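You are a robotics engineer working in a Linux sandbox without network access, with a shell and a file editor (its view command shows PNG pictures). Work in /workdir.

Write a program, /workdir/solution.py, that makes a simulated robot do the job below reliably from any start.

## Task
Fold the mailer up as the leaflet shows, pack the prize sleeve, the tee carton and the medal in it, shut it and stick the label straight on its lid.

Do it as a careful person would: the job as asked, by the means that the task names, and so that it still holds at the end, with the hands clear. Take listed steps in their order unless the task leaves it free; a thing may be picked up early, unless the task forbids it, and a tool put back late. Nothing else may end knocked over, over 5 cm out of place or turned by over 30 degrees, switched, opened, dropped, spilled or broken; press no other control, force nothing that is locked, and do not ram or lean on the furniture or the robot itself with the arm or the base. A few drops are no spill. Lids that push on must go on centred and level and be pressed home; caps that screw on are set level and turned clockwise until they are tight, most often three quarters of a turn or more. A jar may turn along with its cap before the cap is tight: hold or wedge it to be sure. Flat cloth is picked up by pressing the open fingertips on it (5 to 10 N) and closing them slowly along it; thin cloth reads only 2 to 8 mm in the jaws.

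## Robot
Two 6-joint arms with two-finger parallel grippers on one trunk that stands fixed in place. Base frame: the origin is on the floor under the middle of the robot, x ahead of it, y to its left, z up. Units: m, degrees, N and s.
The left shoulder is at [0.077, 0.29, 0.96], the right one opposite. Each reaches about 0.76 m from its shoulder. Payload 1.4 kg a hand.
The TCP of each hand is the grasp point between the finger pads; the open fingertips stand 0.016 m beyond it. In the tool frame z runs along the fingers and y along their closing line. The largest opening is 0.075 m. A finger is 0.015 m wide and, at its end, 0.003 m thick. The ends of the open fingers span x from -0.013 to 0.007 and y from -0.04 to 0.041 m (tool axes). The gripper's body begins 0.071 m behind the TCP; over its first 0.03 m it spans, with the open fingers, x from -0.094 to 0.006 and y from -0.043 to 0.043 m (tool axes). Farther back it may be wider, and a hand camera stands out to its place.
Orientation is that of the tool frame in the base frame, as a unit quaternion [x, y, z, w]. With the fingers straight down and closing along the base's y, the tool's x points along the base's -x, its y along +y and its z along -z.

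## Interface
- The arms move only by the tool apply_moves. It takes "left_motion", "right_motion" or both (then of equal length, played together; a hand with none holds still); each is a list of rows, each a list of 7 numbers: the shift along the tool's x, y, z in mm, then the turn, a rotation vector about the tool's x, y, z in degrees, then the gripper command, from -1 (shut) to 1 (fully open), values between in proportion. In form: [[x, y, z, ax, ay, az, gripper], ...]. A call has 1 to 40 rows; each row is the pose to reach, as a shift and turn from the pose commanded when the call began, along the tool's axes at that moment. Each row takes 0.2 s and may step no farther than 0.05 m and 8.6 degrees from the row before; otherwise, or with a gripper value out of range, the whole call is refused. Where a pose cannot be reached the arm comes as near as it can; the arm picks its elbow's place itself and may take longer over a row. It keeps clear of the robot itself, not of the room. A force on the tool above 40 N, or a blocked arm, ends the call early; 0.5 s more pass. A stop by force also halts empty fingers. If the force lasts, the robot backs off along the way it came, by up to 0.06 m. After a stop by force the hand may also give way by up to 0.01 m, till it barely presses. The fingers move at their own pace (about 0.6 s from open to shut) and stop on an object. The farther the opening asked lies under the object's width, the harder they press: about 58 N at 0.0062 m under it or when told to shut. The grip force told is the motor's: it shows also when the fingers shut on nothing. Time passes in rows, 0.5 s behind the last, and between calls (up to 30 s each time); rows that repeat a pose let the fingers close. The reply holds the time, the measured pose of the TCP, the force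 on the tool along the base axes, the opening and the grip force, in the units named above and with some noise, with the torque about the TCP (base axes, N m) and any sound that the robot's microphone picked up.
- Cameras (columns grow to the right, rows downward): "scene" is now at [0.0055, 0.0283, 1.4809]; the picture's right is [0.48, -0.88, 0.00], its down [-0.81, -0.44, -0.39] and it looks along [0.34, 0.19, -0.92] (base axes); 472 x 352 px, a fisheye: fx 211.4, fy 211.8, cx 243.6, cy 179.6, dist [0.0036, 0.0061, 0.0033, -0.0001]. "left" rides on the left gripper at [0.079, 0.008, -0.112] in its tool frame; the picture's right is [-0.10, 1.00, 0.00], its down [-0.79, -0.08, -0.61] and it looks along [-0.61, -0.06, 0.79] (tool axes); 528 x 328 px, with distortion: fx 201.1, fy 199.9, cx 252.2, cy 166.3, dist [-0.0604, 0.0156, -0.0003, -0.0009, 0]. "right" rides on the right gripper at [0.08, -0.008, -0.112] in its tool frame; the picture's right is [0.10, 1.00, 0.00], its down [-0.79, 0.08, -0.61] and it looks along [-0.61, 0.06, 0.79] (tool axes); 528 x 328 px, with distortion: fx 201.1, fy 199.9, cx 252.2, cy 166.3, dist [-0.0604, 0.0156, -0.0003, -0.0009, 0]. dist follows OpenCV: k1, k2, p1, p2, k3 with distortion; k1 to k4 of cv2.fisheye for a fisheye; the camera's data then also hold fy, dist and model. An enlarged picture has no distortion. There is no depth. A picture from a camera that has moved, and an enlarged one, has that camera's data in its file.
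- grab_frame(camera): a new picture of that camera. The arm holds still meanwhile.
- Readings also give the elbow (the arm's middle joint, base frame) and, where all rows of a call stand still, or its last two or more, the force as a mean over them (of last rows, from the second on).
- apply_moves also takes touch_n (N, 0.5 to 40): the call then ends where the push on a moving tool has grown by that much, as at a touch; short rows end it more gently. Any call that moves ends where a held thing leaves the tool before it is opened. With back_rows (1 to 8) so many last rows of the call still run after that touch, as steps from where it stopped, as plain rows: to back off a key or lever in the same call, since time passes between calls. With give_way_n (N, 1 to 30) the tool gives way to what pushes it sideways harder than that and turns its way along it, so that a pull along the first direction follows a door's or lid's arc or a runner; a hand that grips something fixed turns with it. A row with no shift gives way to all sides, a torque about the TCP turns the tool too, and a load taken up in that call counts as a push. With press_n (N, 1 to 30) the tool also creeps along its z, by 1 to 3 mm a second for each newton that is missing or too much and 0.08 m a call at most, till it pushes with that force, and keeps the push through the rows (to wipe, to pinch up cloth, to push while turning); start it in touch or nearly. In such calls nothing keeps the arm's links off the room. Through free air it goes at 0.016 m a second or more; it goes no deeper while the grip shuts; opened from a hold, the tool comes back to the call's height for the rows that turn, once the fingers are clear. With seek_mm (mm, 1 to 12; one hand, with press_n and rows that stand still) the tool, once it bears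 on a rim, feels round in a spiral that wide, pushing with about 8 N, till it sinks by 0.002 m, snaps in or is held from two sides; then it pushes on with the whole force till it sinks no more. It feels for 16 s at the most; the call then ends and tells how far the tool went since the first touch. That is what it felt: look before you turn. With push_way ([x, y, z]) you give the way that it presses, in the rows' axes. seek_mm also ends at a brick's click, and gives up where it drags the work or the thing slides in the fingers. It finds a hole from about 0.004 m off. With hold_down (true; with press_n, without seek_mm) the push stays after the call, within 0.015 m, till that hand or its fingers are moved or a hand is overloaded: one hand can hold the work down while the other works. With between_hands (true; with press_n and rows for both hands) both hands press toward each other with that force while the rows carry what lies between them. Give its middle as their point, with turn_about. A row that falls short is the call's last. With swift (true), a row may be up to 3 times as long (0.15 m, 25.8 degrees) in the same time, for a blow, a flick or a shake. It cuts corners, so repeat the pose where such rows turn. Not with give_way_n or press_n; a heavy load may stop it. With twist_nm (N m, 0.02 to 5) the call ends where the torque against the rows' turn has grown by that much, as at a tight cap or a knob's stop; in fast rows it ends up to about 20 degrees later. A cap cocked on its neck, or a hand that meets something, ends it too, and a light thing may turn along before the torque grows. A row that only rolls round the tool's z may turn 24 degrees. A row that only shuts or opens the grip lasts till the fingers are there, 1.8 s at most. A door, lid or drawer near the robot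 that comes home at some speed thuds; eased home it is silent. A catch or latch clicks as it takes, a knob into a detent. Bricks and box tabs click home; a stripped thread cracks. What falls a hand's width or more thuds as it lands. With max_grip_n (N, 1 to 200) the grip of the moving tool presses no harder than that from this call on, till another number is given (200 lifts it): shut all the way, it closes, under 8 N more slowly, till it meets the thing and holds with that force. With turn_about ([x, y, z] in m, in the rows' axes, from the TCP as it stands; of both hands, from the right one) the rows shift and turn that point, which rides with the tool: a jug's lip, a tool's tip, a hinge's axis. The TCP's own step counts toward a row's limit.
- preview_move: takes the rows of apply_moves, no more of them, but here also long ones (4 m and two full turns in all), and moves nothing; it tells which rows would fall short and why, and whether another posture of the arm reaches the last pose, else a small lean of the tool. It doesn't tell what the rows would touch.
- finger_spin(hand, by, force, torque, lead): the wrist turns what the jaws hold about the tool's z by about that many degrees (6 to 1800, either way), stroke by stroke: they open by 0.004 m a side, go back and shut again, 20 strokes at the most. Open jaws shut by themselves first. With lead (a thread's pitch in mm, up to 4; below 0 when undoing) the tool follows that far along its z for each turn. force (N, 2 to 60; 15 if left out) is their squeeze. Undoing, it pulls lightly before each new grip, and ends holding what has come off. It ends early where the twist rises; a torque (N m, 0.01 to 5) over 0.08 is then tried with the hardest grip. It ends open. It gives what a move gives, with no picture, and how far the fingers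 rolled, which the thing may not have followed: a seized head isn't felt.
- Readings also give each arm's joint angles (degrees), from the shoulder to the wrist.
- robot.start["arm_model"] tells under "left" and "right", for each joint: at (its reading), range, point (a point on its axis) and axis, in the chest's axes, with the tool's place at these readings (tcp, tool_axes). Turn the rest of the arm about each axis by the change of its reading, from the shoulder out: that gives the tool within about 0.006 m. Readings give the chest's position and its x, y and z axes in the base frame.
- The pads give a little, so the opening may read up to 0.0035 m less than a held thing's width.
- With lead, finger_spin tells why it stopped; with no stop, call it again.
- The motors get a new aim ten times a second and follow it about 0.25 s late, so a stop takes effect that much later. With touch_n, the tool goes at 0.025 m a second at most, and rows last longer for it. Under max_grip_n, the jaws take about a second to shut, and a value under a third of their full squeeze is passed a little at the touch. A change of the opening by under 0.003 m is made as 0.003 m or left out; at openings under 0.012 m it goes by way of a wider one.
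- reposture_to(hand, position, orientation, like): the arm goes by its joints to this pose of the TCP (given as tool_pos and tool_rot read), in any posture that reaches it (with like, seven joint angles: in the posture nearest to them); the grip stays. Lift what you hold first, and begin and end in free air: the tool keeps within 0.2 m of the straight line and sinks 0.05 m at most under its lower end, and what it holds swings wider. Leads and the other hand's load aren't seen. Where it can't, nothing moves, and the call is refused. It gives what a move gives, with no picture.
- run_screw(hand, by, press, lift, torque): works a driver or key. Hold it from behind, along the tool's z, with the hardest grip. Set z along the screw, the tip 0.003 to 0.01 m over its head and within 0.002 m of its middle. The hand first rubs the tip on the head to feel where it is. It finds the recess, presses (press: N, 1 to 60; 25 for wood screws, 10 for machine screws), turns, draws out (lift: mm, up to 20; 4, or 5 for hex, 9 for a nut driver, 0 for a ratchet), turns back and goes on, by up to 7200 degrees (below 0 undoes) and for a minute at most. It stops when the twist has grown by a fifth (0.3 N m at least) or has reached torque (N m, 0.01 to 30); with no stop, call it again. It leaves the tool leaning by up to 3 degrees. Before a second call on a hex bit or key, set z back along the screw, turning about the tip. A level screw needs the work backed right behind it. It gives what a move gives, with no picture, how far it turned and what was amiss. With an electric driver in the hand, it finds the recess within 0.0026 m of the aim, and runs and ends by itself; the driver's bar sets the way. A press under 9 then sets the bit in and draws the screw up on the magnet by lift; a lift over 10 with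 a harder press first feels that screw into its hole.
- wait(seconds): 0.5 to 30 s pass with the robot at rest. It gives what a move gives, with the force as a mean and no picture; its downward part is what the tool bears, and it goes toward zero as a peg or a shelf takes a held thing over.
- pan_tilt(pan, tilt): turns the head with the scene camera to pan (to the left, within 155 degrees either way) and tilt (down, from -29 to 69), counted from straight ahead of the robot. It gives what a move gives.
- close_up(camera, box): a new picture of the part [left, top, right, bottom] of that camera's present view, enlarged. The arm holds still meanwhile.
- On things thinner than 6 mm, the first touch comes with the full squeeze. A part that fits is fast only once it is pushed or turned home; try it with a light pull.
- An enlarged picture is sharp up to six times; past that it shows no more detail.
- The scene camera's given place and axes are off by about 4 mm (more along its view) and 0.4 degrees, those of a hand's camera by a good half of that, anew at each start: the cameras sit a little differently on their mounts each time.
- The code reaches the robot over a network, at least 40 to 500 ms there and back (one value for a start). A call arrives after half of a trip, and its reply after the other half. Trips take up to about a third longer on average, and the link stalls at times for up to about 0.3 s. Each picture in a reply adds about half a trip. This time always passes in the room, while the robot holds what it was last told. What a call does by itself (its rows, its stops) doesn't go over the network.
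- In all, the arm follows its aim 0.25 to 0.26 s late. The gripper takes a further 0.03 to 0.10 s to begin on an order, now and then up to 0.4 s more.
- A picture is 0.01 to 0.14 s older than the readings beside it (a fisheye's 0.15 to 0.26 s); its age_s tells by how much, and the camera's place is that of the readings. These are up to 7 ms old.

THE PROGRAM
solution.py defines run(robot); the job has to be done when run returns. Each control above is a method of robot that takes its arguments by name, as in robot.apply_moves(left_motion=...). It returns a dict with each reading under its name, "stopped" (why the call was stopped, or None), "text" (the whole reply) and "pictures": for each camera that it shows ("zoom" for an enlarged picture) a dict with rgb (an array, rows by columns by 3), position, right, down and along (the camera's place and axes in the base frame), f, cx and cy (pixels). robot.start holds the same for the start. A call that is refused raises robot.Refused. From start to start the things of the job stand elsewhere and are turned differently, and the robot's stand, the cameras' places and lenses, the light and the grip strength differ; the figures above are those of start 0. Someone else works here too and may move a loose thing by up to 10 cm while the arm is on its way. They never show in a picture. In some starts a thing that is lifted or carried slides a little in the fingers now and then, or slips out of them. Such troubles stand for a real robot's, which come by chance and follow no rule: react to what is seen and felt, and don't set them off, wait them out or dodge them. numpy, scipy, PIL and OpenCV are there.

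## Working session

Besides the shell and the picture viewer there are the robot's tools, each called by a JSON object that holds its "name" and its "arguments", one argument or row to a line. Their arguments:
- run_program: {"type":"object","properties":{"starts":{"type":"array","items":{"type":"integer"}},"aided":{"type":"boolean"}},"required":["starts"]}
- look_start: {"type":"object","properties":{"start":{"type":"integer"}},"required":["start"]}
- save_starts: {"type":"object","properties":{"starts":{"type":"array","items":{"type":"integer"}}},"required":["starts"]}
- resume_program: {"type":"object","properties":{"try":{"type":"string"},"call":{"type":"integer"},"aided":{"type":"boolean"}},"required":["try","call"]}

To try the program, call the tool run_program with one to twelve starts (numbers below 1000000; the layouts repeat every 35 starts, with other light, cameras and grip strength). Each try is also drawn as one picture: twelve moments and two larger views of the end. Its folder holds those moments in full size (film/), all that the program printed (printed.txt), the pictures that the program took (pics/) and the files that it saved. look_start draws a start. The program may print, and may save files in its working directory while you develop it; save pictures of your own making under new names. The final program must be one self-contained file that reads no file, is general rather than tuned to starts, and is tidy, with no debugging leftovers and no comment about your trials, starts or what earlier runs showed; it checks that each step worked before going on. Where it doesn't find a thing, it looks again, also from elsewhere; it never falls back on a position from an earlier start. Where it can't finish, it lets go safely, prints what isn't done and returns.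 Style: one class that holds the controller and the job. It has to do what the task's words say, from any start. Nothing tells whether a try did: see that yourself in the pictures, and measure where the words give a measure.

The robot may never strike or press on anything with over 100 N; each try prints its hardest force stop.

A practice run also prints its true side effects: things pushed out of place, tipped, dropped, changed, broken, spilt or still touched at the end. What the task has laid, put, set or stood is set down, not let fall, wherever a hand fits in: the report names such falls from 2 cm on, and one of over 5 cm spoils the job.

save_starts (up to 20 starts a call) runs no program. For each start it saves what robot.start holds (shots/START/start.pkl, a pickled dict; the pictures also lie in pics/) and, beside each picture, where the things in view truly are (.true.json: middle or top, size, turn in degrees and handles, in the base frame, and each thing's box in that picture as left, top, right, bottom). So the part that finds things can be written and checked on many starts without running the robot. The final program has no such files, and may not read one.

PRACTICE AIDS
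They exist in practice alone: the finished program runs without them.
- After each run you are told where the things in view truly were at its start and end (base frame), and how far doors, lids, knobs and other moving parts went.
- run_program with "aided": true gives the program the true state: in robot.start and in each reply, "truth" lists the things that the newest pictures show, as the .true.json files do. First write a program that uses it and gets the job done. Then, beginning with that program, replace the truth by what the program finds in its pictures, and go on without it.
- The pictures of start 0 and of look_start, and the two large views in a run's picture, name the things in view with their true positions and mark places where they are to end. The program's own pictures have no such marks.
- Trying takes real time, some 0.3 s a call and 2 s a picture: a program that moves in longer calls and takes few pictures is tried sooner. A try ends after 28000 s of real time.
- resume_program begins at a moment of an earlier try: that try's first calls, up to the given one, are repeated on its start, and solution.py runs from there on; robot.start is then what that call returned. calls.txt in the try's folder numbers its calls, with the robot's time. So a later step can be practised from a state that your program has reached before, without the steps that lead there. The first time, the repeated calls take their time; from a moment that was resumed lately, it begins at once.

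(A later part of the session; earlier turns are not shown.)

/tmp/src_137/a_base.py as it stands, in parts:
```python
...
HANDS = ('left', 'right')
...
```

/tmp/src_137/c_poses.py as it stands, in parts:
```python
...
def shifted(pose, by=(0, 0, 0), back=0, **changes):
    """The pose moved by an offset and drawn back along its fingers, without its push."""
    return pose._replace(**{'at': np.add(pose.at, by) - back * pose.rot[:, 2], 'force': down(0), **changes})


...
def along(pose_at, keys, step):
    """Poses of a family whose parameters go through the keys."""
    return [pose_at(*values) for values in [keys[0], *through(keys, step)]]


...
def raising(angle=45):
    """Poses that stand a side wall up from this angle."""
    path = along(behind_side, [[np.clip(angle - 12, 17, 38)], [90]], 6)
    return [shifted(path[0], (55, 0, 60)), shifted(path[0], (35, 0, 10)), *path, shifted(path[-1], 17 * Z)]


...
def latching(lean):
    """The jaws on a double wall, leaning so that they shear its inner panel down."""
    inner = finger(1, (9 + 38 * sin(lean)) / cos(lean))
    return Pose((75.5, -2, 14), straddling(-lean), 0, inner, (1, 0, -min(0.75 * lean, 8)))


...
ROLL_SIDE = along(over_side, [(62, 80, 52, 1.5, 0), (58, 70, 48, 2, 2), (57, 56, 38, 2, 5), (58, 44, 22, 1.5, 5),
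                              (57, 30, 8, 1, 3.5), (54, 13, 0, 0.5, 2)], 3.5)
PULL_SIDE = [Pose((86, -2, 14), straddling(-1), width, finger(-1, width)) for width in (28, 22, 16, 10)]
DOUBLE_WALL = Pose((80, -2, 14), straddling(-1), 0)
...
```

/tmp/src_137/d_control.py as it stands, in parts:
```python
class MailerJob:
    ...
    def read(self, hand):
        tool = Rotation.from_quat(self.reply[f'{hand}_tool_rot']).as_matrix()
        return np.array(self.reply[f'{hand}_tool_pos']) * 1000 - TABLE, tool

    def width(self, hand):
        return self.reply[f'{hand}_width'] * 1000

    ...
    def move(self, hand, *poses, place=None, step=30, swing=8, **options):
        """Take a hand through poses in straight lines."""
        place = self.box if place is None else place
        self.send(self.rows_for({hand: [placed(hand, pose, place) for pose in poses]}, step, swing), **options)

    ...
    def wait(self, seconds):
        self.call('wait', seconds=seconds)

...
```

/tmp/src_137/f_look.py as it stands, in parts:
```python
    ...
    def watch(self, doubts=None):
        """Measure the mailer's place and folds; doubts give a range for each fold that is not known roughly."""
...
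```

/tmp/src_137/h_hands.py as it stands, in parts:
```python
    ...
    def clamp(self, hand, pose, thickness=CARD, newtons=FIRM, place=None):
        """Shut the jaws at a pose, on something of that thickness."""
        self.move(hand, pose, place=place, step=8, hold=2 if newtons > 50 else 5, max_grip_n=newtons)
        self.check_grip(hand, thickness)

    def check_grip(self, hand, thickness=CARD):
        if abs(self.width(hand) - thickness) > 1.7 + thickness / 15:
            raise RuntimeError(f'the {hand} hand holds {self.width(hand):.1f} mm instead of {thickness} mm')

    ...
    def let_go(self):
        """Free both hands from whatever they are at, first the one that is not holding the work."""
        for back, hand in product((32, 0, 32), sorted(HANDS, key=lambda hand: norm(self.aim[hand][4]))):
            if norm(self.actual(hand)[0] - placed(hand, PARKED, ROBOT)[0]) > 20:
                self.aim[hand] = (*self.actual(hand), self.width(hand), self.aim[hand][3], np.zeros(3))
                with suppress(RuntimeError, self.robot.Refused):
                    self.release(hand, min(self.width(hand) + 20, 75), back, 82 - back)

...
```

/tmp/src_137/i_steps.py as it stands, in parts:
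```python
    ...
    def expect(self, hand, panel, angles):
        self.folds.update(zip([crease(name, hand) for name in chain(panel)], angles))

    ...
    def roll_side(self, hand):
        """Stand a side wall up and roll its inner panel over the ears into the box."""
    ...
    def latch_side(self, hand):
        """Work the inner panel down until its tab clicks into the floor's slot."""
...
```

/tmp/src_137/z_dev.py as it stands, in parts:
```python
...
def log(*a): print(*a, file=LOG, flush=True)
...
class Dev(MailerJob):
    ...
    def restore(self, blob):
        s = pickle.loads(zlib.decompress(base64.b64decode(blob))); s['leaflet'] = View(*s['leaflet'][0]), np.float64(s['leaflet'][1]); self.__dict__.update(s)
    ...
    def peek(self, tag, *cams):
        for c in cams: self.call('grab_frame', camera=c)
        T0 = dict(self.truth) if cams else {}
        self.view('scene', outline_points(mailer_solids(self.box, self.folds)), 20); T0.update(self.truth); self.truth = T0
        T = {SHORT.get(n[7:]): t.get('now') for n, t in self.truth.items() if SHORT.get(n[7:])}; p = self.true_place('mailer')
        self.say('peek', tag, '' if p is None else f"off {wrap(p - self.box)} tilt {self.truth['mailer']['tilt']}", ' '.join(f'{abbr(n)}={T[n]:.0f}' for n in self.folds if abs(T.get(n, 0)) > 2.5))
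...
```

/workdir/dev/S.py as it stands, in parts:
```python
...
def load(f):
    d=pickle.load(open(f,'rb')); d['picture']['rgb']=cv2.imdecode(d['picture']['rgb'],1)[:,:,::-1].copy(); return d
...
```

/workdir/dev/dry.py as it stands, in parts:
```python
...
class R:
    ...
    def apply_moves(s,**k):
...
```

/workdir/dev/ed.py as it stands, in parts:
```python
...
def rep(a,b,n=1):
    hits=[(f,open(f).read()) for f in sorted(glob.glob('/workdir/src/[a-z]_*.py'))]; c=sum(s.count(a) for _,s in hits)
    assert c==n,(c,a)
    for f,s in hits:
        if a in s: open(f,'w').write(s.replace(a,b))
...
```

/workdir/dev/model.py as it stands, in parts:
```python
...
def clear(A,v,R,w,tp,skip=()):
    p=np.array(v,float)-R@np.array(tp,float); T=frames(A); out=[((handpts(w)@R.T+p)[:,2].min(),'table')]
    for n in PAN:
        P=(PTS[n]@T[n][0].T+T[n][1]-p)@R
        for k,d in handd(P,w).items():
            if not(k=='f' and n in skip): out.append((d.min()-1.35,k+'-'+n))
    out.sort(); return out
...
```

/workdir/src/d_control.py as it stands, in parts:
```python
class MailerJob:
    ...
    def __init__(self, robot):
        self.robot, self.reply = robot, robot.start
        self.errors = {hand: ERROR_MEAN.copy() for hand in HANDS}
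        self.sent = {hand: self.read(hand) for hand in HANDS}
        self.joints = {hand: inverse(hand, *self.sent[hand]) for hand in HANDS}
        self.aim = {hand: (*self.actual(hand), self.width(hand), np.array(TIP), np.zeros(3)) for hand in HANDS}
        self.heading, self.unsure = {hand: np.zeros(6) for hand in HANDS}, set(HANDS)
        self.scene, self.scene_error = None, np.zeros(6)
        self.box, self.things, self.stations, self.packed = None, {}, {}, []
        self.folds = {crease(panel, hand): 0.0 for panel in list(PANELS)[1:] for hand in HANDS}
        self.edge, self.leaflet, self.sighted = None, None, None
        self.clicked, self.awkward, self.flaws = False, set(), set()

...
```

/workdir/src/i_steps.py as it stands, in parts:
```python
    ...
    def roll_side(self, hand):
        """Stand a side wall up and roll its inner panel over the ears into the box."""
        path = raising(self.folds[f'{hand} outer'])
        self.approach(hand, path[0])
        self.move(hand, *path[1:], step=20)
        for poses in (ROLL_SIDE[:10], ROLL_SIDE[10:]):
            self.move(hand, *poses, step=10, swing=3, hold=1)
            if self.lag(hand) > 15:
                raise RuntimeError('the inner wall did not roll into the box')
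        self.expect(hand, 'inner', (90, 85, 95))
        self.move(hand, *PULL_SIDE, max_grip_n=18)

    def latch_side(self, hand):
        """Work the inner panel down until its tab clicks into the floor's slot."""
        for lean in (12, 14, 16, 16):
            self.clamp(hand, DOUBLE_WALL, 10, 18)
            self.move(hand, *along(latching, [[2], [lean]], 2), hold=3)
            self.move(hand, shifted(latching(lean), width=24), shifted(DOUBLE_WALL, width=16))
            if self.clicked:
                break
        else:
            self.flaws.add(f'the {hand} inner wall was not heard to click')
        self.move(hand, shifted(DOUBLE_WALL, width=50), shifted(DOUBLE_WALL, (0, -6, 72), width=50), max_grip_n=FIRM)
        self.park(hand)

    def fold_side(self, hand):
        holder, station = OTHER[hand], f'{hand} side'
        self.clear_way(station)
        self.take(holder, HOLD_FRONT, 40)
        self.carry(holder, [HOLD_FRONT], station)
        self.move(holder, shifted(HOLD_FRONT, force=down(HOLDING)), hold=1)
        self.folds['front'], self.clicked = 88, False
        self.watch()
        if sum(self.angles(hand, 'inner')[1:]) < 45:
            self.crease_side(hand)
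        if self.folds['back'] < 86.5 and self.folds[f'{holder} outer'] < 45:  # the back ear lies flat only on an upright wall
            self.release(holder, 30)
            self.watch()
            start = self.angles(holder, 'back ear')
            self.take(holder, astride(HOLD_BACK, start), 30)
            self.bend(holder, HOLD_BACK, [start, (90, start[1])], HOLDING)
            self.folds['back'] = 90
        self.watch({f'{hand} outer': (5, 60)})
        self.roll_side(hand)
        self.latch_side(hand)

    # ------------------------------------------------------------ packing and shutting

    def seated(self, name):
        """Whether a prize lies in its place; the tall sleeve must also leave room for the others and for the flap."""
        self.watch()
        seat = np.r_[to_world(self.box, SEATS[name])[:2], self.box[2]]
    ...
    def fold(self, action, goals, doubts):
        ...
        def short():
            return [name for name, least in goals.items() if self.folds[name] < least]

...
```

```bash
cd /workdir && paste <(cut -d' ' -f1,2,4 runs/137_start314/calls.txt) <(cut -d' ' -f2,4 runs/138_start314/calls.txt) | awk '$3!=$5 || ($2-$4)^2>0.3 {print; n++; if (n>6) exit}'; cat src/h_hands.py | sed -n 1,110p
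```

```text
60 108.9 grab_frame	108.2 grab_frame
61 110.2 close_up	109.5 close_up
62 110.5 grab_frame	109.8 grab_frame
63 115.0 apply_moves	114.3 apply_moves
64 115.3 grab_frame	114.5 grab_frame
65 119.5 apply_moves	118.8 apply_moves
66 123.0 apply_moves	122.3 apply_moves
    # ------------------------------------------------------------ taking and letting go

    def check_place(self):
        view = self.view('scene', outline_points(mailer_solids(self.box, self.folds)), 45, 2)
        astray = (colour_map(view, 'mailer') - render(view, mailer_solids(self.box, self.folds), 1)) * view.seen
        if cv2.erode(np.uint8(astray > 0.5), disc(view, 6)).sum() > 40:
            raise RuntimeError('the mailer was moved')

    def approach(self, hand, pose):
        """Bring a hand near the mailer, and see that the mailer has stayed where it was meanwhile."""
        self.travel(hand, pose)
        self.check_place()

    def clamp(self, hand, pose, thickness=CARD, newtons=FIRM, place=None):
        """Shut the jaws at a pose, on something of that thickness."""
        self.move(hand, pose, place=place, step=8, hold=2 if newtons > 50 else 5, max_grip_n=newtons)
        self.check_grip(hand, thickness)

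    def check_grip(self, hand, thickness=CARD):
        if abs(self.width(hand) - thickness) > 1.7 + thickness / 15:
            raise RuntimeError(f'the {hand} hand holds {self.width(hand):.1f} mm instead of {thickness} mm')

    def take(self, hand, pose, opening=36, back=32, rise=45, **grip):
        ready = shifted(pose, back=back, width=opening)
        self.approach(hand, shifted(ready, rise * Z))
        self.move(hand, ready, shifted(pose, width=opening), step=20, hold=1)
        self.clamp(hand, pose, **grip)

    def draw_off(self, hand, opening=24, back=32, rise=50):
        """Stop pushing, open the jaws where they are and draw them back."""
        tcp, tool, width, tip, _ = self.aim[hand]
        opening, off = max(opening, width), tcp - back * tool[:, 2]
        keys = [(tcp, width), (tcp, opening), (tcp, opening), (off + 0.35 * rise * Z, opening), (off + rise * Z, opening)]
        self.send(self.rows_for({hand: [(at, tool, jaws, tip, np.zeros(3)) for at, jaws in keys]}, 25, 8))

    def release(self, hand, *way):
        self.draw_off(hand, *way)
        self.park(hand)

    def let_go(self):
        """Free both hands from whatever they are at, first the one that is not holding the work."""
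        for back, hand in product((32, 0, 32), sorted(HANDS, key=lambda hand: norm(self.aim[hand][4]))):
            if norm(self.actual(hand)[0] - placed(hand, PARKED, ROBOT)[0]) > 20:
                self.aim[hand] = (*self.actual(hand), self.width(hand), self.aim[hand][3], np.zeros(3))
                with suppress(RuntimeError, self.robot.Refused):
                    self.release(hand, min(self.width(hand) + 20, 75), back, 82 - back)

    def bear_on(self, hand, pose):
        self.approach(hand, shifted(pose, 70 * Z))
        self.move(hand, shifted(pose, 10 * Z), shifted(pose, 5 * Z), pose, shifted(pose, force=down(3)),
                  shifted(pose, force=down(HOLDING)))

    def hold_down(self, hand, station):
        """Bring the mailer to a station and press it on the table by this hand's side."""
        self.stage(station)
        hold, = self.best_hold(station, self.box, self.things)
        self.bear_on(hand, hold)
        if hold.at[2] == 0:  # on the flat card, the touch shows what is left of the arm's error in height
            self.errors[hand][HEIGHT_ERROR] += 0.4 * np.clip(3 - self.where(hand)[2], -6, 6)

    # ------------------------------------------------------------ moving the mailer and the prizes

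    def pushing(self, places):
        """How easily both hands slide the flat blank through these places, their frames, and each one's pose."""
        places = places + (places - places[0]) / 4  # the blank trails the fingers
        middles, swings = to_world(places, 15 * Y), places[:, 2] - (places[0, 2] + places[-1, 2]) / 2
        frames = np.c_[middles[:, :2], swings - 90]
        options = [Pose(100 * X, facing(camera, ahead, 15), 0) for camera in (-50, -90) for ahead in (10, -5, 18, 25)]
        ease = np.array([[self.ease(hand, [pose], frames, self.things).min() for pose in options] for hand in HANDS])
        return ease.max(1).min(), frames, [options[best] for best in ease.argmax(1)]

    def push(self, places):
        """Slide the flat blank under the fingertips along these places, as far as one stroke goes well."""
        longest = min(len(places) // int(np.ptp(places[:, 2]) // 50 + 1) + 1, len(places))
        count = max(range(min(longest, 4), longest + 1), key=lambda count: min(self.pushing(places[:count])[0], 4) + count / 4)
        (_, frames, poses), aims = self.pushing(places[:count]), {}
        for hand, pose in zip(HANDS, poses):
            self.travel(hand, shifted(pose, 70 * Z), frames[0])
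            path = [placed(hand, pose, frame) for frame in frames]
            steps = np.diff([aim[0] for aim in path], axis=0)
            pushes = [(*aim[:4], down(5) + 3 * step / (norm(step) + 1)) for aim, step in zip(path[1:], steps)]
            landing = [shifted(pose, height * Z) for height in (70, 40, 15, 8, 3, 0)] + [shifted(pose, force=down(5))] * 2
            aims[hand] = [placed(hand, pose, frames[0]) for pose in landing] + pushes + pushes[-1:] \
                + [placed(hand, pose, frames[-1]) for pose in landing[::-1]]
        self.check_place()
        self.send(self.rows_for(aims, 31, 8))
        self.box = places[count - 1]
        self.park(*HANDS)

    def carry(self, hand, poses, station):
        """Slide the mailer to a station by a panel in the jaws, while the hand goes through the poses."""
        places = self.way(self.box, self.stations[station], self.folds)
        count, thickness = max(len(places), len(poses)), self.width(hand)
        aims = [placed(hand, poses[(i + 1) * (len(poses) - 1) // count], places[(i + 1) * (len(places) - 1) // count]) for i in range(count)]
        self.send(self.rows_for({hand: aims}, 14, 5), hold=2)
        self.box = self.stations[station].copy()
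        self.check_grip(hand, max(thickness, CARD))

    def at_station(self, station):
        here, there = self.fitness(station, [self.box, self.stations[station]])
        far = self.apart(self.box, self.stations[station])
        return far < (12 if here > 1 else 6) or (far < 45 and here > there - 3.5)

    def stage(self, station):
        """Bring the mailer to a station, with the prizes out of the way."""
        self.clear_way(station)
        for _ in range(12):
            if self.at_station(station):
                return
            places = self.way(self.box, self.stations[station], self.folds)
```

```bash
cd /workdir && cat > solution.py <<'E'
def run(robot):
    print([l for l in robot.start['text'].split('\n') if not l.startswith(('chest','truth','head'))])
    for cam in ('left','right'):
        r = robot.grab_frame(camera=cam)
        print(cam, {t['name'][7:]: t.get('now', (t.get('centre'), t.get('yaw'), t.get('tilt'))) for t in r.get('truth') or [] if t['name'].startswith('mailer')})
    r = robot.close_up(camera='scene', box=[200,130,330,230])
    print({t['name'][7:]: t.get('now', (t.get('centre'), t.get('yaw'), t.get('tilt'))) for t in r.get('truth') or [] if t['name'].startswith('mailer')})
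    r = robot.wait(seconds=1)
    print(r['left_width'], r['left_finger_force'])
E
```

```text
(no output)
```

{"name": "resume_program", "arguments": {
  "try": "137_start314",
  "call": 311,
  "aided": true
}}

```text
start 314: the program ran to its end; ended at 760 s after 4 calls; force stops 0; side effects: pz box right back ear is still touched; pz box left side is still touched; pz box left inner is still touched; picture: runs/139_start314/film.png
truly, at the start (base frame, m): mailer middle [0.456, 0.008, 0.741], turned -56.0 degrees; prize sleeve middle [0.383, 0.268, 0.761], turned 103.0 degrees; mailer inside top [0.459, 0.01, 0.743], turned -56.0 degrees; tee carton middle [0.547, 0.297, 0.749], turned -50.0 degrees; medal middle [0.4, -0.306, 0.749], turned 105.0 degrees; label middle [0.566, -0.238, 0.804], turned -69.0 degrees; mailer front wall middle [0.392, -0.036, 0.741], turned to 0.0 degrees (shut 90.0, open 0.0); mailer right front ear middle [0.451, -0.119, 0.741], turned to -0.0 degrees (shut 90.0, open 0.0); mailer left front ear middle [0.336, 0.048, 0.741], turned to -0.0 degrees (shut 90.0, open 0.0); mailer right outer wall middle [0.519, -0.084, 0.741], turned to -0.0 degrees (shut 90.0, open 0.0); mailer left outer wall middle [0.393, 0.1, 0.741], turned to -0.0 degrees (shut 90.0, open 0.0); mailer right wall top middle [0.537, -0.111, 0.741], turned to -0.0 degrees (shut 90.0, open 0.0); mailer left wall top middle [0.375, 0.126, 0.741], turned to -0.0 degrees (shut 90.0, open 0.0); mailer right inner wall middle [0.555, -0.136, 0.741], turned to -0.0 degrees (shut 90.0, open 0.0); mailer back wall middle [0.52, 0.052, 0.741], turned to -0.0 degrees (shut 90.0, open 0.0); mailer left inner wall middle [0.357, 0.152, 0.741],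 turned to -0.0 degrees (shut 90.0, open 0.0)
truly, at the end (base frame, m): mailer middle [0.417, -0.056, 0.742], turned -97.0 degrees; mailer inside top [0.421, -0.057, 0.743], turned -97.0 degrees; tee carton middle [0.58, 0.425, 0.749], turned -30.0 degrees; medal middle [0.4, -0.418, 0.749], turned 150.0 degrees; label middle [0.566, -0.238, 0.804], turned -69.0 degrees; mailer left front ear middle [0.399, 0.026, 0.77], turned to 90.0 degrees (shut 90.0, open 0.0); mailer right back ear middle [0.434, -0.145, 0.769], turned to 75.3 degrees (shut 90.0, open 0.0); mailer left inner wall middle [0.427, 0.019, 0.774], turned to 109.4 degrees (shut 90.0, open 0.0); mailer left outer wall middle [0.428, 0.026, 0.771], turned to 90.4 degrees (shut 90.0, open 0.0); mailer left wall top middle [0.428, 0.022, 0.8], turned to 68.7 degrees (shut 90.0, open 0.0); mailer right front ear middle [0.378, -0.134, 0.77], turned to 85.2 degrees (shut 90.0, open 0.0); mailer right outer wall middle [0.402, -0.168, 0.742], turned to 1.0 degrees (shut 90.0, open 0.0); mailer right wall top middle [0.398, -0.199, 0.743], turned to 0.8 degrees (shut 90.0, open 0.0); mailer right lid wing middle [0.455, -0.155, 0.846], turned to 1.1 degrees (shut 90.0, open 0.0); mailer front wall middle [0.367, -0.05, 0.771], turned to 87.4 degrees (shut 90.0, open 0.0); mailer right inner wall middle [0.394, -0.23, 0.744], turned to 0.0 degrees (shut 90.0, open 0.0)
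truly, parts that move: mailer front wall turns from 90 (shut) to 0 (open) degrees: 0 at the start, 0 to 147 on the way, 87.4 at the end; mailer right front ear turns from 90 (shut) to 0 (open) degrees: -0 at the start, -24.7 to 144.8 on the way, 85.2 at the end; mailer left front ear turns from 90 (shut) to 0 (open) degrees: -0 at the start, -24.7 to 144.6 on the way, 90 at the end; mailer right outer wall turns from 90 (shut) to 0 (open) degrees: -0 at the start, -2.1 to 1 on the way, 1 at the end; mailer left outer wall turns from 90 (shut) to 0 (open) degrees: -0 at the start, -1.5 to 90.4 on the way, 90.4 at the end; mailer right wall top turns from 90 (shut) to 0 (open) degrees: -0 at the start, -0.2 to 1.7 on the way, 0.8 at the end; mailer left wall top turns from 90 (shut) to 0 (open) degrees: -0 at the start, -0 to 98.1 on the way, 68.7 at the end; mailer right inner wall turns from 90 (shut) to 0 (open) degrees: -0 at the start, -0 to 0.2 on the way, 0 at the end
['time_s: 757.1', 'left_tool_pos: [0.4043, 0.0183, 0.7762]', 'left_tool_rot: [0.011, 0.969, -0.008, 0.247]', 'left_ft_force: [-2.5, 3.5, 2.8]', 'left_mean force: [-1.34, 2.71, 2.92]', 'left_wrist_torque: [-0.34, -0.22, -0.1]', 'left_width: 0.02', 'left_finger_force: 12.7', 'left_joint angles: [42.6, 38.6, 0.0, 103.1, 15.7, 108.0, 37.6]', 'left_elbow: [0.196, 0.175, 1.166]', 'right_tool_pos: [0.4154, -0.1453, 0.7832]', 'right_tool_rot: [-0.072, 0.926, 0.012, 0.371]', 'right_ft_force: [0.2, -0.1, 11.8]', 'right_mean force: [-0.09, -0.35, 10.1]', 'right_wrist_torque: [0.09, -0.32, -0.03]', 'right_width: 0.0021', 'right_finger_force: 51.0', 'right_joint angles: [28.4, 23.5, 0.0, 137.7, -22.6, 105.0, 13.9]', 'right_elbow: [0.1702, -0.24, 1.2018]', "left joints allow a turn about the tool's z of: [60.0, -80.0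]"]
left {'': ([0.418, -0.056, 0.742], -98.0, 1), 'inside': (None, -98.0, None), 'left front ear': 90.0, 'right back ear': 74.7, 'left inner wall': 88.3, 'left outer wall': 90.4, 'left wall top': 78.6, 'right front ear': 85.2, 'right outer wall': 1.0, 'left back ear': 90.0, 'right wall top': 0.8, 'right lid wing': 1.1}
right {'': ([0.418, -0.056, 0.742], -98.0, 1), 'inside': (None, -98.0, None), 'left front ear': 90.0, 'right back ear': 74.7, 'left inner wall': 89.9, 'left outer wall': 90.4, 'left wall top': 77.6, 'right front ear': 85.2, 'right outer wall': 1.0, 'left back ear': 90.0, 'right wall top': 0.8, 'right lid wing': 1.1}
{'': ([0.418, -0.056, 0.742], -98.0, 1), 'inside': (None, -98.0, None), 'left front ear': 90.0, 'right back ear': 74.8, 'left inner wall': 91.0, 'left outer wall': 90.4, 'left wall top': 76.9, 'right front ear': 85.2, 'right outer wall': 1.0, 'left back ear': 90.0, 'right wall top': 0.8, 'right lid wing': 1.1}
0.0129 9.3
```

```bash
cd /workdir && python3 - <<'E'
import glob,re,collections
C=collections.Counter()
for d in sorted(glob.glob('runs/1[2-3]*_start*')):
    try: L=open(d+'/log.txt').read().split('\n')
    except: continue
    out=[];cur=None
    for l in L:
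        if '== STEP' in l:
            if cur is not None: out.append(cur)
            cur=[l.split('the ')[1][0]] if 'side wall' in l else None
        elif cur is not None:
            if 'latch_side>clamp' in l and 'grip' in l: cur.append(l.split()[-1])
            if 'click' in l: cur.append('C' if 'latch_side>move' in l else 'c')
            if 'FAILED' in l: cur.append('FAIL:'+l.split(' : ')[1][:28])
    if cur: out.append(cur)
    odd=[o for o in out if len(o)!=3 or o[-1]!='C']
    C['all']+=len(out); C['odd']+=len(odd)
    if odd: print(d[5:],' | '.join(' '.join(o) for o in odd))
print(C)
E
grep -l "not heard" runs/*/printed.txt; sed -n 480,500p runs/137_start314/calls.txt | tr '\n' '|'
```

```text
136_start205 r c 8.7
136_start206 r c 8.6
Counter({'all': 64, 'odd': 2})
runs/097_start89/printed.txt
480 1138.1 s apply_moves|481 1140.6 s apply_moves|482 1143.8 s apply_moves|483 1145.4 s apply_moves|484 1147.9 s apply_moves|485 1151.0 s apply_moves|486 1152.7 s apply_moves|487 1154.6 s apply_moves|488 1158.1 s apply_moves|489 1160.7 s apply_moves|490 1164.4 s apply_moves|491 1164.7 s close_up|492 1166.2 s close_up|493 1166.7 s close_up|494 1167.1 s grab_frame|495 1167.7 s close_up|496 1170.4 s apply_moves|497 1170.7 s grab_frame|498 1174.9 s apply_moves|499 1178.4 s apply_moves|500 1178.6 s grab_frame|
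```

```bash
cd /workdir && cat > solution.py <<'E'
def run(robot):
    for n in (24,24,30):
        r = robot.apply_moves(left_motion=[[0,0,0,0,0,0,-1]]*6, max_grip_n=n)
        print(n, r['time_s'], r['left_width'], r['left_finger_force'], [l for l in r['text'].split('\n') if 'heard' in l])
    r = robot.grab_frame(camera='left')
    print({t['name'][7:]: t.get('now') for t in r.get('truth') or [] if t['name'].startswith('mailer left')})
E
grep -h "heard" runs/13[3-6]*/log.txt | sed 's/^[^!]*! //' | sort | uniq -c
```

```text
      1 fold_side>latch_side>clamp>move heard: click
     46 fold_side>latch_side>move heard: click
      1 fold_side>roll_side>move heard: click
```

{"name": "resume_program", "arguments": {
  "try": "137_start314",
  "call": 311,
  "aided": true
}}

```text
start 314: the program ran to its end; ended at 763 s after 4 calls; force stops 0; side effects: pz box right back ear is still touched; pz box left side is still touched; pz box left inner is still touched; picture: runs/140_start314/film.png
truly, at the start (base frame, m): mailer middle [0.456, 0.008, 0.741], turned -56.0 degrees; prize sleeve middle [0.383, 0.268, 0.761], turned 103.0 degrees; mailer inside top [0.459, 0.01, 0.743], turned -56.0 degrees; tee carton middle [0.547, 0.297, 0.749], turned -50.0 degrees; medal middle [0.4, -0.306, 0.749], turned 105.0 degrees; label middle [0.566, -0.238, 0.804], turned -69.0 degrees; mailer front wall middle [0.392, -0.036, 0.741], turned to 0.0 degrees (shut 90.0, open 0.0); mailer right front ear middle [0.451, -0.119, 0.741], turned to -0.0 degrees (shut 90.0, open 0.0); mailer left front ear middle [0.336, 0.048, 0.741], turned to -0.0 degrees (shut 90.0, open 0.0); mailer right outer wall middle [0.519, -0.084, 0.741], turned to -0.0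 degrees (shut 90.0, open 0.0); mailer left outer wall middle [0.393, 0.1, 0.741], turned to -0.0 degrees (shut 90.0, open 0.0); mailer right wall top middle [0.537, -0.111, 0.741], turned to -0.0 degrees (shut 90.0, open 0.0); mailer left wall top middle [0.375, 0.126, 0.741], turned to -0.0 degrees (shut 90.0, open 0.0); mailer right inner wall middle [0.555, -0.136, 0.741], turned to -0.0 degrees (shut 90.0, open 0.0); mailer back wall middle [0.52, 0.052, 0.741], turned to -0.0 degrees (shut 90.0, open 0.0); mailer left inner wall middle [0.357, 0.152, 0.741], turned to -0.0 degrees (shut 90.0, open 0.0)
truly, at the end (base frame, m): mailer middle [0.416, -0.058, 0.742], turned -96.0 degrees; mailer inside top [0.42, -0.058, 0.743], turned -96.0 degrees; tee carton middle [0.58, 0.425, 0.749], turned -30.0 degrees; medal middle [0.4, -0.418, 0.749], turned 150.0 degrees; label middle [0.566, -0.238, 0.804], turned -69.0 degrees; mailer left front ear middle [0.396, 0.025, 0.77], turned to 89.8 degrees (shut 90.0, open 0.0); mailer right back ear middle [0.435, -0.145, 0.769], turned to 76.5 degrees (shut 90.0, open 0.0); mailer left inner wall middle [0.424, 0.018, 0.773], turned to 108.6 degrees (shut 90.0, open 0.0); mailer left outer wall middle [0.425, 0.025, 0.77], turned to 90.4 degrees (shut 90.0, open 0.0); mailer left wall top middle [0.425, 0.021, 0.8], turned to 71.5 degrees (shut 90.0, open 0.0); mailer right front ear middle [0.378, -0.136, 0.77], turned to 85.2 degrees (shut 90.0, open 0.0); mailer right outer wall middle [0.403, -0.169, 0.742], turned to 0.9 degrees (shut 90.0, open 0.0); mailer right wall top middle [0.4, -0.201, 0.743], turned to 0.8 degrees (shut 90.0, open 0.0); mailer right lid wing middle [0.455, -0.155, 0.846], turned to 1.1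 degrees (shut 90.0, open 0.0); mailer front wall middle [0.366, -0.052, 0.77], turned to 87.4 degrees (shut 90.0, open 0.0); mailer right inner wall middle [0.397, -0.231, 0.744], turned to 0.0 degrees (shut 90.0, open 0.0)
truly, parts that move: mailer front wall turns from 90 (shut) to 0 (open) degrees: 0 at the start, 0 to 87.4 on the way, 87.4 at the end; mailer right front ear turns from 90 (shut) to 0 (open) degrees: -0 at the start, -0 to 85.2 on the way, 85.2 at the end; mailer left front ear turns from 90 (shut) to 0 (open) degrees: -0 at the start, -0 to 90 on the way, 89.8 at the end; mailer right outer wall turns from 90 (shut) to 0 (open) degrees: -0 at the start, -0 to 1 on the way, 0.9 at the end; mailer left outer wall turns from 90 (shut) to 0 (open) degrees: -0 at the start, -0 to 90.4 on the way, 90.4 at the end; mailer right wall top turns from 90 (shut) to 0 (open) degrees: -0 at the start, -0 to 0.8 on the way, 0.8 at the end; mailer left wall top turns from 90 (shut) to 0 (open) degrees: -0 at the start, -0 to 80 on the way, 71.5 at the end; mailer right inner wall turns from 90 (shut) to 0 (open) degrees: -0 at the start, -0 to -0 on the way, 0 at the end
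24 759.0 0.01 20.7 []
24 760.9 0.0099 20.9 []
30 762.8 0.0095 28.3 []
{'left front ear': 89.8, 'left inner wall': 108.6, 'left outer wall': 90.4, 'left wall top': 71.5}
```

```bash
cd /workdir && cat dev/ed.py | head -20 && python3 - <<'E'
exec(open('/workdir/dev/ed.py').read())
rep("""        self.expect(hand, 'inner', (90, 85, 95))
        self.move(hand, *PULL_SIDE, max_grip_n=18)
""","""        self.expect(hand, 'inner', (90, 85, 95))
        self.move(hand, *PULL_SIDE, max_grip_n=18)
""")
rep("""            self.clamp(hand, DOUBLE_WALL, 10, 18)
""","""            for newtons in (18, 24, 30):  # the tab scrapes over the floor and may hold the jaws up
                self.move(hand, DOUBLE_WALL, step=8, hold=5, max_grip_n=newtons)
                if self.width(hand) < 12:
                    break
            self.check_grip(hand, 10)
""")
rep("""            if self.clicked:
                break
        else:
            self.flaws.add(f'the {hand} inner wall was not heard to click')
""","""            if self.clicked:
                break
""")
rep("""        self.watch({f'{hand} outer': (5, 60)})
        self.roll_side(hand)
        self.latch_side(hand)
""","""        self.watch({f'{hand} outer': (5, 60)})
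        self.loose.add(f'{hand} inner')  # friction alone may keep the wall up for a while
        self.roll_side(hand)
        self.latch_side(hand)
        unheard = f'the {hand} inner wall was not heard to click'
        if self.clicked or unheard in self.flaws:
            self.loose.clear()
        self.flaws = self.flaws - {unheard} if self.clicked else self.flaws | {unheard}
""")
rep("""if self.folds[name] < least]""","""if self.folds[name] < least or name in self.loose]""")
rep("""        self.clicked, self.awkward, self.flaws = False, set(), set()""","""        self.clicked, self.loose, self.awkward, self.flaws = False, set(), set(), set()""")
E
grep -n "def watch" -A32 src/f_look.py | head -80; grep -n "\.clamp(\|\.take(" src/[a-w]_*.py | cut -c1-170
```

```text
import glob
def rep(a,b,n=1):
    hits=[(f,open(f).read()) for f in sorted(glob.glob('/workdir/src/[a-z]_*.py'))]; c=sum(s.count(a) for _,s in hits)
    assert c==n,(c,a)
    for f,s in hits:
        if a in s: open(f,'w').write(s.replace(a,b))
def redef(name,new):
    import re
    for f in sorted(glob.glob('/workdir/src/[a-w]_*.py')):
        s=open(f).read(); ind=re.match(r' *',new.lstrip('\n'))[0] if new else '    '
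        m=re.search(rf'^{ind}def {name}\(.*?\n(?=\n*(?: {{0,{len(ind)}}}\S|\Z))',s,re.S|re.M)
        if m: open(f,'w').write(s[:m.start()]+(new.strip('\n')+'\n' if new else '')+s[m.end()+(0 if new else 1):]); return
    raise KeyError(name)
58:    def watch(self, doubts=None):
59-        """Measure the mailer's place and folds; doubts give a range for each fold that is not known roughly."""
60-        names = list(self.folds)
61-
62-        def solids(values):
63-            return mailer_solids(values[:3], dict(self.folds, **dict(zip(names, values[3:]))))
64-
65-        for attempt in range(3):
66-            near = self.box
67-            if attempt or near is None:
68-                view = self.overview()
69-                yaws = range(-180, 180, 8) if self.folds['back'] < 45 else self.box[2] + np.arange(-64, 65, 8)
70-                near = search(view, colour_map(view, 'mailer'), solids, MIDDLE, yaws, 4)
71-            view = self.view('scene', outline_points(solids(near)), 45)
72-            colour = colour_map(view, 'mailer')
73-            near = search(view, colour, solids, near, near[2] + np.arange(-24, 25, 4), 4)
74-            near = fit(view, colour, solids, near, (20, 20, 10), (10, 5, 3))[0]
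75-            values = [*near, *likely_folds(view, colour, near, self.folds, doubts or {}).values()]
76-            for _ in range(3):
77-                guess = values
78-                values, covariance, matched = fit(view, colour, solids, guess, [5, 5, 3] + [3] * len(names), (5, 3, 2))
79-                if np.max(abs(values - guess)[3:]) < 6:
80-                    break
81-            if matched > 0.45 and np.diag(covariance)[:3].max() < 2:
82-                self.box, self.folds = values[:3], dict(zip(names, values[3:]))
83-                return
84-        raise RuntimeError('the mailer was not recognised')
85-
86-    def glance(self, hand, name, part=None):
87-        """A hand's camera, and the map of a thing's colour in its picture or in an enlarged part of it."""
88-        reply = self.call('close_up', camera=hand, box=part) if part else self.call('grab_frame', camera=hand)
89-        camera = self.camera(hand, reply['pictures']['zoom' if part else hand])
90-        return camera, colour_map(View(np.float32(camera['rgb']), *[1] * 5), name)
--
98:    def watch_lid(self):
99-        """Measure lid and flap by their outline from the side; from above, a lid that stands ajar looks shut."""
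100-        with suppress(RuntimeError):
101-            self.watch({'lid': (0, 90)})
102-        hand = max(HANDS, key=lambda hand: self.ease(hand, [BESIDE_LID, shifted(BESIDE_LID, (-110, 0, -30))], self.box, self.things)[0])
103-        self.travel(hand, BESIDE_LID)
104-        camera, colour = self.glance(hand, 'mailer', [110, 55, 395, 232])
105-        self.park(hand)
106-
107-        def cover(angles):
108-            shape = np.zeros(colour.shape, np.float32)
109-            for solid in mailer_solids(self.box, dict(self.folds, **dict(zip(chain('flap'), angles)))):
110-                for face, _ in solid:
111-                    cv2.fillPoly(shape, [np.int32(project(camera, face))], 1)
112-            return cv2.matchTemplate(np.pad(np.float32(colour) - 0.45, [(14, 14), (40, 40)]), shape, cv2.TM_CCORR).max()
113-
114-        _, lid, flap = max(product([90], range(-22, 91, 8), range(-30, 91, 15)), key=cover)
115-        self.expect(hand, 'flap', max(product([90], range(lid - 6, min(lid + 7, 93), 2), (flap, flap - 6, flap + 6)), key=cover))
116-        self.watch()
117-
src/h_hands.py:27:        self.clamp(hand, pose, **grip)
src/h_hands.py:116:                self.take(hand, pose, 46 - 2 * thickness, thickness=thickness, newtons=newtons)
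src/h_hands.py:145:        self.clamp(hand, pose, SIZES[name][0] - 1, GENTLE, frame)
src/i_steps.py:37:                self.take(hand, astride(rim.grip, angles), 32, depth(rim) + 12, 30)
src/i_steps.py:44:                self.clamp(hand, astride(rim.grip, rim.angles))
src/i_steps.py:81:        self.take(hand, astride(HANDLE, start), 30)
src/i_steps.py:96:                self.take(hand, astride(grip, start))
src/i_steps.py:113:        self.clamp(hand, shifted(aim, width=0))
src/i_steps.py:159:        self.take(holder, HOLD_FRONT, 40)
src/i_steps.py:170:            self.take(holder, astride(HOLD_BACK, start), 30)
src/i_steps.py:222:        self.take(hand, astride(WING, start), rise=20)
src/i_steps.py:232:        self.take(hand, astride(FLAP_END, start), 44, 65, 0)
```

```bash
cd /workdir && grep -n "def likely_folds" -A22 src/b_vision.py; python3 - <<'E'
import pickle,zlib,base64,glob
un=lambda f:pickle.loads(zlib.decompress(base64.b64decode(open(f).read())))
d='/workdir/runs/138_start314'
st=un(d+'/ck_0265.b64'); st.update(pickle.load(open(d+'/p_0318.pkl','rb'))['state'])
blob=base64.b64encode(zlib.compress(pickle.dumps(st)))
open('/workdir/src/x12.py','w').write(f'''
class Dev(Dev):
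    dry = False; first = True; n = 1
    def call(self, control, **k):
        if self.dry: return dict(self.reply, text='', stopped=None)
        return super().call(control, **k)
    def run(self):
        self.restore({blob!r})
        self.dry = True
        self.move('left', *raising(28)[1:], *ROLL_SIDE, *PULL_SIDE, DOUBLE_WALL)
        self.dry = False
        self.unsure = set(HANDS); self.loose.add('left inner'); self.expect('left', 'inner', (90, 85, 95))
        self.move('left', DOUBLE_WALL, step=8, hold=5, max_grip_n=30)
        self.move('left', *along(latching, [[2], [12]], 2), hold=3)
        self.peek('latched at 30 N', 'left')
        self.move('left', shifted(latching(12), width=24), shifted(DOUBLE_WALL, width=16))
        self.let_go(); self.watch({{'left outer': (-15, 105), 'left inner': (-15, 105), 'left top': (0, 95)}})
        super().run()
    def latch_side(self, hand):
        if hand == 'right' and self.first:
            self.first = False
            self.move(hand, DOUBLE_WALL, step=8, hold=5, max_grip_n=18)
            raise RuntimeError('injected')
        super().latch_side(hand)
''')
E
dev/mk stop=11 x=x12.py
```

```text
98:def likely_folds(view, colour, place, expected, doubts):
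99-    """The fold angles, those in doubt within their ranges, with which the mailer covers its colour best."""
100-    def best(options, coarse):
101-        vote = shrink((2 * colour - 1) * view.seen, coarse) * (coarse * view.pitch) ** 2
102-        return max(options, key=lambda option: np.sum(vote * render(view, mailer_solids(place, option), coarse))
103-                   - sum(min(abs(option[name] - expected[name]), 40) for name in doubts) * 2)
104-
105-    def angles(name, step):
106-        return [expected[name], *np.linspace(*doubts[name], int(np.ptp(doubts[name]) / step) + 2)]
107-
108-    folds = best([dict(expected, **dict(zip(doubts, option))) for option in product(*(angles(name, 24) for name in doubts))], 4)
109-    for name in doubts:
110-        folds = best([dict(folds, **{name: angle}) for angle in angles(name, 4)], 2)
111-    return folds
112-
113-
114-def search(view, colour, solids_at, near, yaws, coarse):
115-    """The place, among these yaws and all shifts in view, at which a shape covers its colour best."""
116-    vote = shrink((colour - 0.25) * view.seen, coarse)
117-    half, found = len(vote) // 2, []
118-    for yaw in yaws:
119-        score = cv2.matchTemplate(np.pad(vote, half), render(view, solids_at((*near[:2], yaw)), coarse), cv2.TM_CCORR)
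120-        _, best, _, shift = cv2.minMaxLoc(score)
```

{"name": "resume_program", "arguments": {
  "try": "137_start314",
  "call": 311,
  "aided": true
}}

```text
start 314: the program ran to its end; ended at 1206 s after 196 calls; force stops 0; side effects: none; picture: runs/141_start314/film.png
truly, at the start (base frame, m): mailer middle [0.456, 0.008, 0.741], turned -56.0 degrees; prize sleeve middle [0.383, 0.268, 0.761], turned 103.0 degrees; mailer inside top [0.459, 0.01, 0.743], turned -56.0 degrees; tee carton middle [0.547, 0.297, 0.749], turned -50.0 degrees; medal middle [0.4, -0.306, 0.749], turned 105.0 degrees; label middle [0.566, -0.238, 0.804], turned -69.0 degrees; mailer front wall middle [0.392, -0.036, 0.741], turned to 0.0 degrees (shut 90.0, open 0.0); mailer right front ear middle [0.451, -0.119, 0.741], turned to -0.0 degrees (shut 90.0, open 0.0); mailer left front ear middle [0.336, 0.048, 0.741], turned to -0.0 degrees (shut 90.0, open 0.0); mailer right outer wall middle [0.519, -0.084, 0.741], turned to -0.0 degrees (shut 90.0, open 0.0); mailer left outer wall middle [0.393, 0.1, 0.741], turned to -0.0 degrees (shut 90.0, open 0.0); mailer right wall top middle [0.537, -0.111, 0.741], turned to -0.0 degrees (shut 90.0, open 0.0); mailer left wall top middle [0.375, 0.126, 0.741], turned to -0.0 degrees (shut 90.0, open 0.0); mailer right inner wall middle [0.555, -0.136, 0.741], turned to -0.0 degrees (shut 90.0, open 0.0); mailer back wall middle [0.52, 0.052, 0.741], turned to -0.0 degrees (shut 90.0, open 0.0); mailer left inner wall middle [0.357, 0.152, 0.741], turned to -0.0 degrees (shut 90.0, open 0.0)
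truly, at the end (base frame, m): mailer middle [0.398, -0.055, 0.741], turned -89.0 degrees; prize sleeve middle [0.398, 0.461, 0.761], turned 150.0 degrees; mailer inside top [0.402, -0.055, 0.743], turned -89.0 degrees; tee carton middle [0.58, 0.425, 0.749], turned -30.0 degrees; medal middle [0.4, -0.418, 0.749], turned 150.0 degrees; label middle [0.566, -0.238, 0.804], turned -69.0 degrees; mailer right lid wing middle [0.451, -0.147, 0.846], turned to -1.3 degrees (shut 90.0, open 0.0); mailer right wall top middle [0.399, -0.136, 0.798], turned to 91.6 degrees (shut 90.0, open 0.0); mailer right front ear middle [0.371, -0.136, 0.769], turned to 89.4 degrees (shut 90.0, open 0.0); mailer right outer wall middle [0.399, -0.139, 0.77], turned to 89.5 degrees (shut 90.0, open 0.0); mailer right inner wall middle [0.399, -0.132, 0.771], turned to 87.6 degrees (shut 90.0, open 0.0); mailer right back ear middle [0.427, -0.135, 0.769], turned to 89.4 degrees (shut 90.0, open 0.0)
truly, parts that move: mailer front wall turns from 90 (shut) to 0 (open) degrees: 0 at the start, 0 to 90.6 on the way, 89.2 at the end; mailer right front ear turns from 90 (shut) to 0 (open) degrees: -0 at the start, -0 to 90 on the way, 89.4 at the end; mailer left front ear turns from 90 (shut) to 0 (open) degrees: -0 at the start, -0 to 90 on the way, 89.4 at the end; mailer right outer wall turns from 90 (shut) to 0 (open) degrees: -0 at the start, -0.1 to 90.5 on the way, 89.5 at the end; mailer left outer wall turns from 90 (shut) to 0 (open) degrees: -0 at the start, -0 to 90.5 on the way, 89.5 at the end; mailer right wall top turns from 90 (shut) to 0 (open) degrees: -0 at the start, -0 to 102 on the way, 91.6 at the end; mailer left wall top turns from 90 (shut) to 0 (open) degrees: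 -0 at the start, -0 to 94.7 on the way, 93.8 at the end; mailer right inner wall turns from 90 (shut) to 0 (open) degrees: -0 at the start, -0.1 to 108 on the way, 87.6 at the end
retry 362 folding the left side wall : the left inner fold did not stay
retry 450 folding the right side wall : injected
retry 482 folding the right side wall : the right inner fold did not stay
halt at 10
```

```bash
cd /workdir && W=190 dev/lg 141_start314 0 999 | grep -v "take>clamp\|carry" | head -80
```

```text
320 ! move heard: click
322 peek latched at 30 N off [ 8.1 -0.8 -2.7] tilt 2 F=88 B=91 Lo=90 Lt=85 Li=95 Lfe=90 Rfe=85 Rbe=80
330 watch [397.7 -67.4 -92.1] m0.96 err [-1.3 -1.4 -0.1] F=91 B=91 Lo=88 Lt=75 Li=95 Lfe=86 Rfe=83 Lbe=84 Rbe=81 Lw=14
330 == STEP 9 folding the left side wall
338 watch [400.7 -60.2 -90.1] m0.94 err [-2.3 -1.2 -0.1] tilt 1 F=91 B=90 Lo=88 Lt=74 Li=95 Lfe=86(89) Rfe=83 Lbe=84 Rbe=81 Lw=14
339 watch [401.1 -60. -90. ] m0.93 err [-1.9 -1. -0. ] tilt 1 F=91 B=90 Lo=88 Lt=74 Li=95 Lfe=86(89) Rfe=83 Lbe=84 Rbe=81 Lw=14
346 grip side>latch_side left 8.9
349 grip side>latch_side left 8.9
352 grip side>latch_side left 8.8
355 grip side>latch_side left 9.0
362 watch [397. -61.4 -91.5] m0.96 err [-1. -1.4 0.5] F=90 B=90 Lo=88 Lt=85 Li=95 Lfe=86 Rfe=83 Lbe=84 Rbe=81 Lw=14
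362 FAILED folding the left side wall : the left inner fold did not stay
362 == STEP 9 folding the left side wall
370 watch [402.1 -58.6 -89.8] m0.95 err [-1.9 -1.6 0.2] F=90 B=90 Lo=88 Lt=84 Li=95(87) Lfe=86(89) Rfe=83 Lbe=84 Rbe=81 Lw=13
371 watch [402.1 -58.6 -89.8] m0.95 err [-1.9 -1.6 0.2] F=90 B=90 Lo=88 Lt=84 Li=95(87) Lfe=86(89) Rfe=83 Lbe=84 Rbe=81 Lw=13
378 grip side>latch_side left 8.9
381 grip side>latch_side left 9.0
384 grip side>latch_side left 9.1
387 grip side>latch_side left 8.8
394 watch [396.1 -60.9 -91.1] m0.96 err [-0.9 -1.9 -0.1] F=90 B=90 Lo=88 Lt=85 Li=95 Lfe=86 Rfe=83 Lbe=84 Rbe=81 Lw=14
394 == STEP 10 folding the right side wall
402 watch [401.4 -62.9 -90.5] m0.94 err [-0.6 -1.9 -0.5] tilt 1 F=89 B=90 Lo=88 Lt=85(92) Li=95(87) Lfe=86(89) Rfe=83 Lbe=84 Rbe=81 Lw=14
413 watch [401.8 -62.4 -90.5] m0.94 err [-1.2 -1.4 -0.5] F=89 B=89 Lo=88 Lt=85(92) Li=95(87) Ri=5 Lfe=86(89) Rfe=85 Lbe=84 Rbe=81 Lw=14
424 watch [401.9 -62.3 -90.5] m0.94 err [-1.1 -1.3 -0.5] F=89 B=89 Lo=88 Lt=85(92) Li=95(87) Ri=12 Lfe=86(89) Rfe=87 Lbe=84 Rbe=81 Lw=14
429 grip side>crease_side>lift>clamp right 2.4
432 grip side>crease_side>regrip>clamp right 2.3
438 watch [403. -62.1 -89.9] m0.93 err [ 0. -2.1 0.1] tilt 2 F=89 B=89 Lo=88 Ro=27 Lt=85(92) Rt=53 Li=95(87) Ri=13 Lfe=86(89) Rfe=88(85) Lbe=84 Rbe=82 Lw=14
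447 ! let_go>release>park>travel heard: click
450 watch [394.5 -53.9 -88.2] m0.97 err [-0.5 -1.9 -0.2] F=90 B=90 Lo=88 Ro=90 Lt=84 Rt=85(80) Li=95 Ri=95(99) Lfe=86 Rfe=88 Lbe=84 Rbe=82(89) Lw=14
450 FAILED folding the right side wall : injected
450 == STEP 10 folding the right side wall
458 watch [410.9 -61.1 -90. ] m0.92 err [-0.1 -3.1 -0. ] tilt 2 F=88 B=90 Lo=88 Ro=90 Lt=84(94) Rt=85 Li=95(85) Ri=95(99) Lfe=86(89) Rfe=88 Lbe=84 Rbe=82 Lw=14
459 watch [410.7 -61.1 -90. ] m0.92 err [-0.3 -3.1 -0. ] tilt 2 F=88 B=89 Lo=88 Ro=90 Lt=84(94) Rt=85 Li=95(85) Ri=95(99) Lfe=86(89) Rfe=88 Lbe=84 Rbe=82 Lw=14
466 grip side>latch_side right 8.8
469 grip side>latch_side right 8.8
472 grip side>latch_side right 8.8
475 grip side>latch_side right 8.8
482 watch [403.5 -57.1 -88.5] m0.97 err [-0.5 -2.1 0.5] F=90 B=91 Lo=88 Ro=90 Lt=84 Rt=85(92) Li=95 Ri=95(87) Lfe=86 Rfe=88 Lbe=84 Rbe=82(89) Lw=13
482 FAILED folding the right side wall : the right inner fold did not stay
482 == STEP 10 folding the right side wall
490 watch [403.4 -60.7 -90.5] m0.92 err [-0.6 -2.7 -0.5] tilt 1 F=89 B=90 Lo=88 Ro=90 Lt=84(94) Rt=85 Li=95(86) Ri=95(87) Lfe=86(89) Rfe=88 Lbe=84 Rbe=82 Lw=13
491 watch [403.2 -60.8 -90.4] m0.92 err [-0.8 -2.8 -0.4] tilt 1 F=89 B=90 Lo=88 Ro=90 Lt=84(94) Rt=84 Li=95(86) Ri=95(87) Lfe=86(89) Rfe=88 Lbe=84 Rbe=82 Lw=13
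498 grip side>latch_side right 8.8
501 grip side>latch_side right 8.9
504 grip side>latch_side right 8.9
507 grip side>latch_side right 8.8
514 watch [397.8 -57. -89.1] m0.97 err [-0.2 -2. -0.1] F=90 B=91 Lo=88 Ro=90 Lt=84 Rt=85(92) Li=95 Ri=95(88) Lfe=86 Rfe=88 Lbe=84 Rbe=82(89) Lw=14
514 END real 995 cpu 21
```

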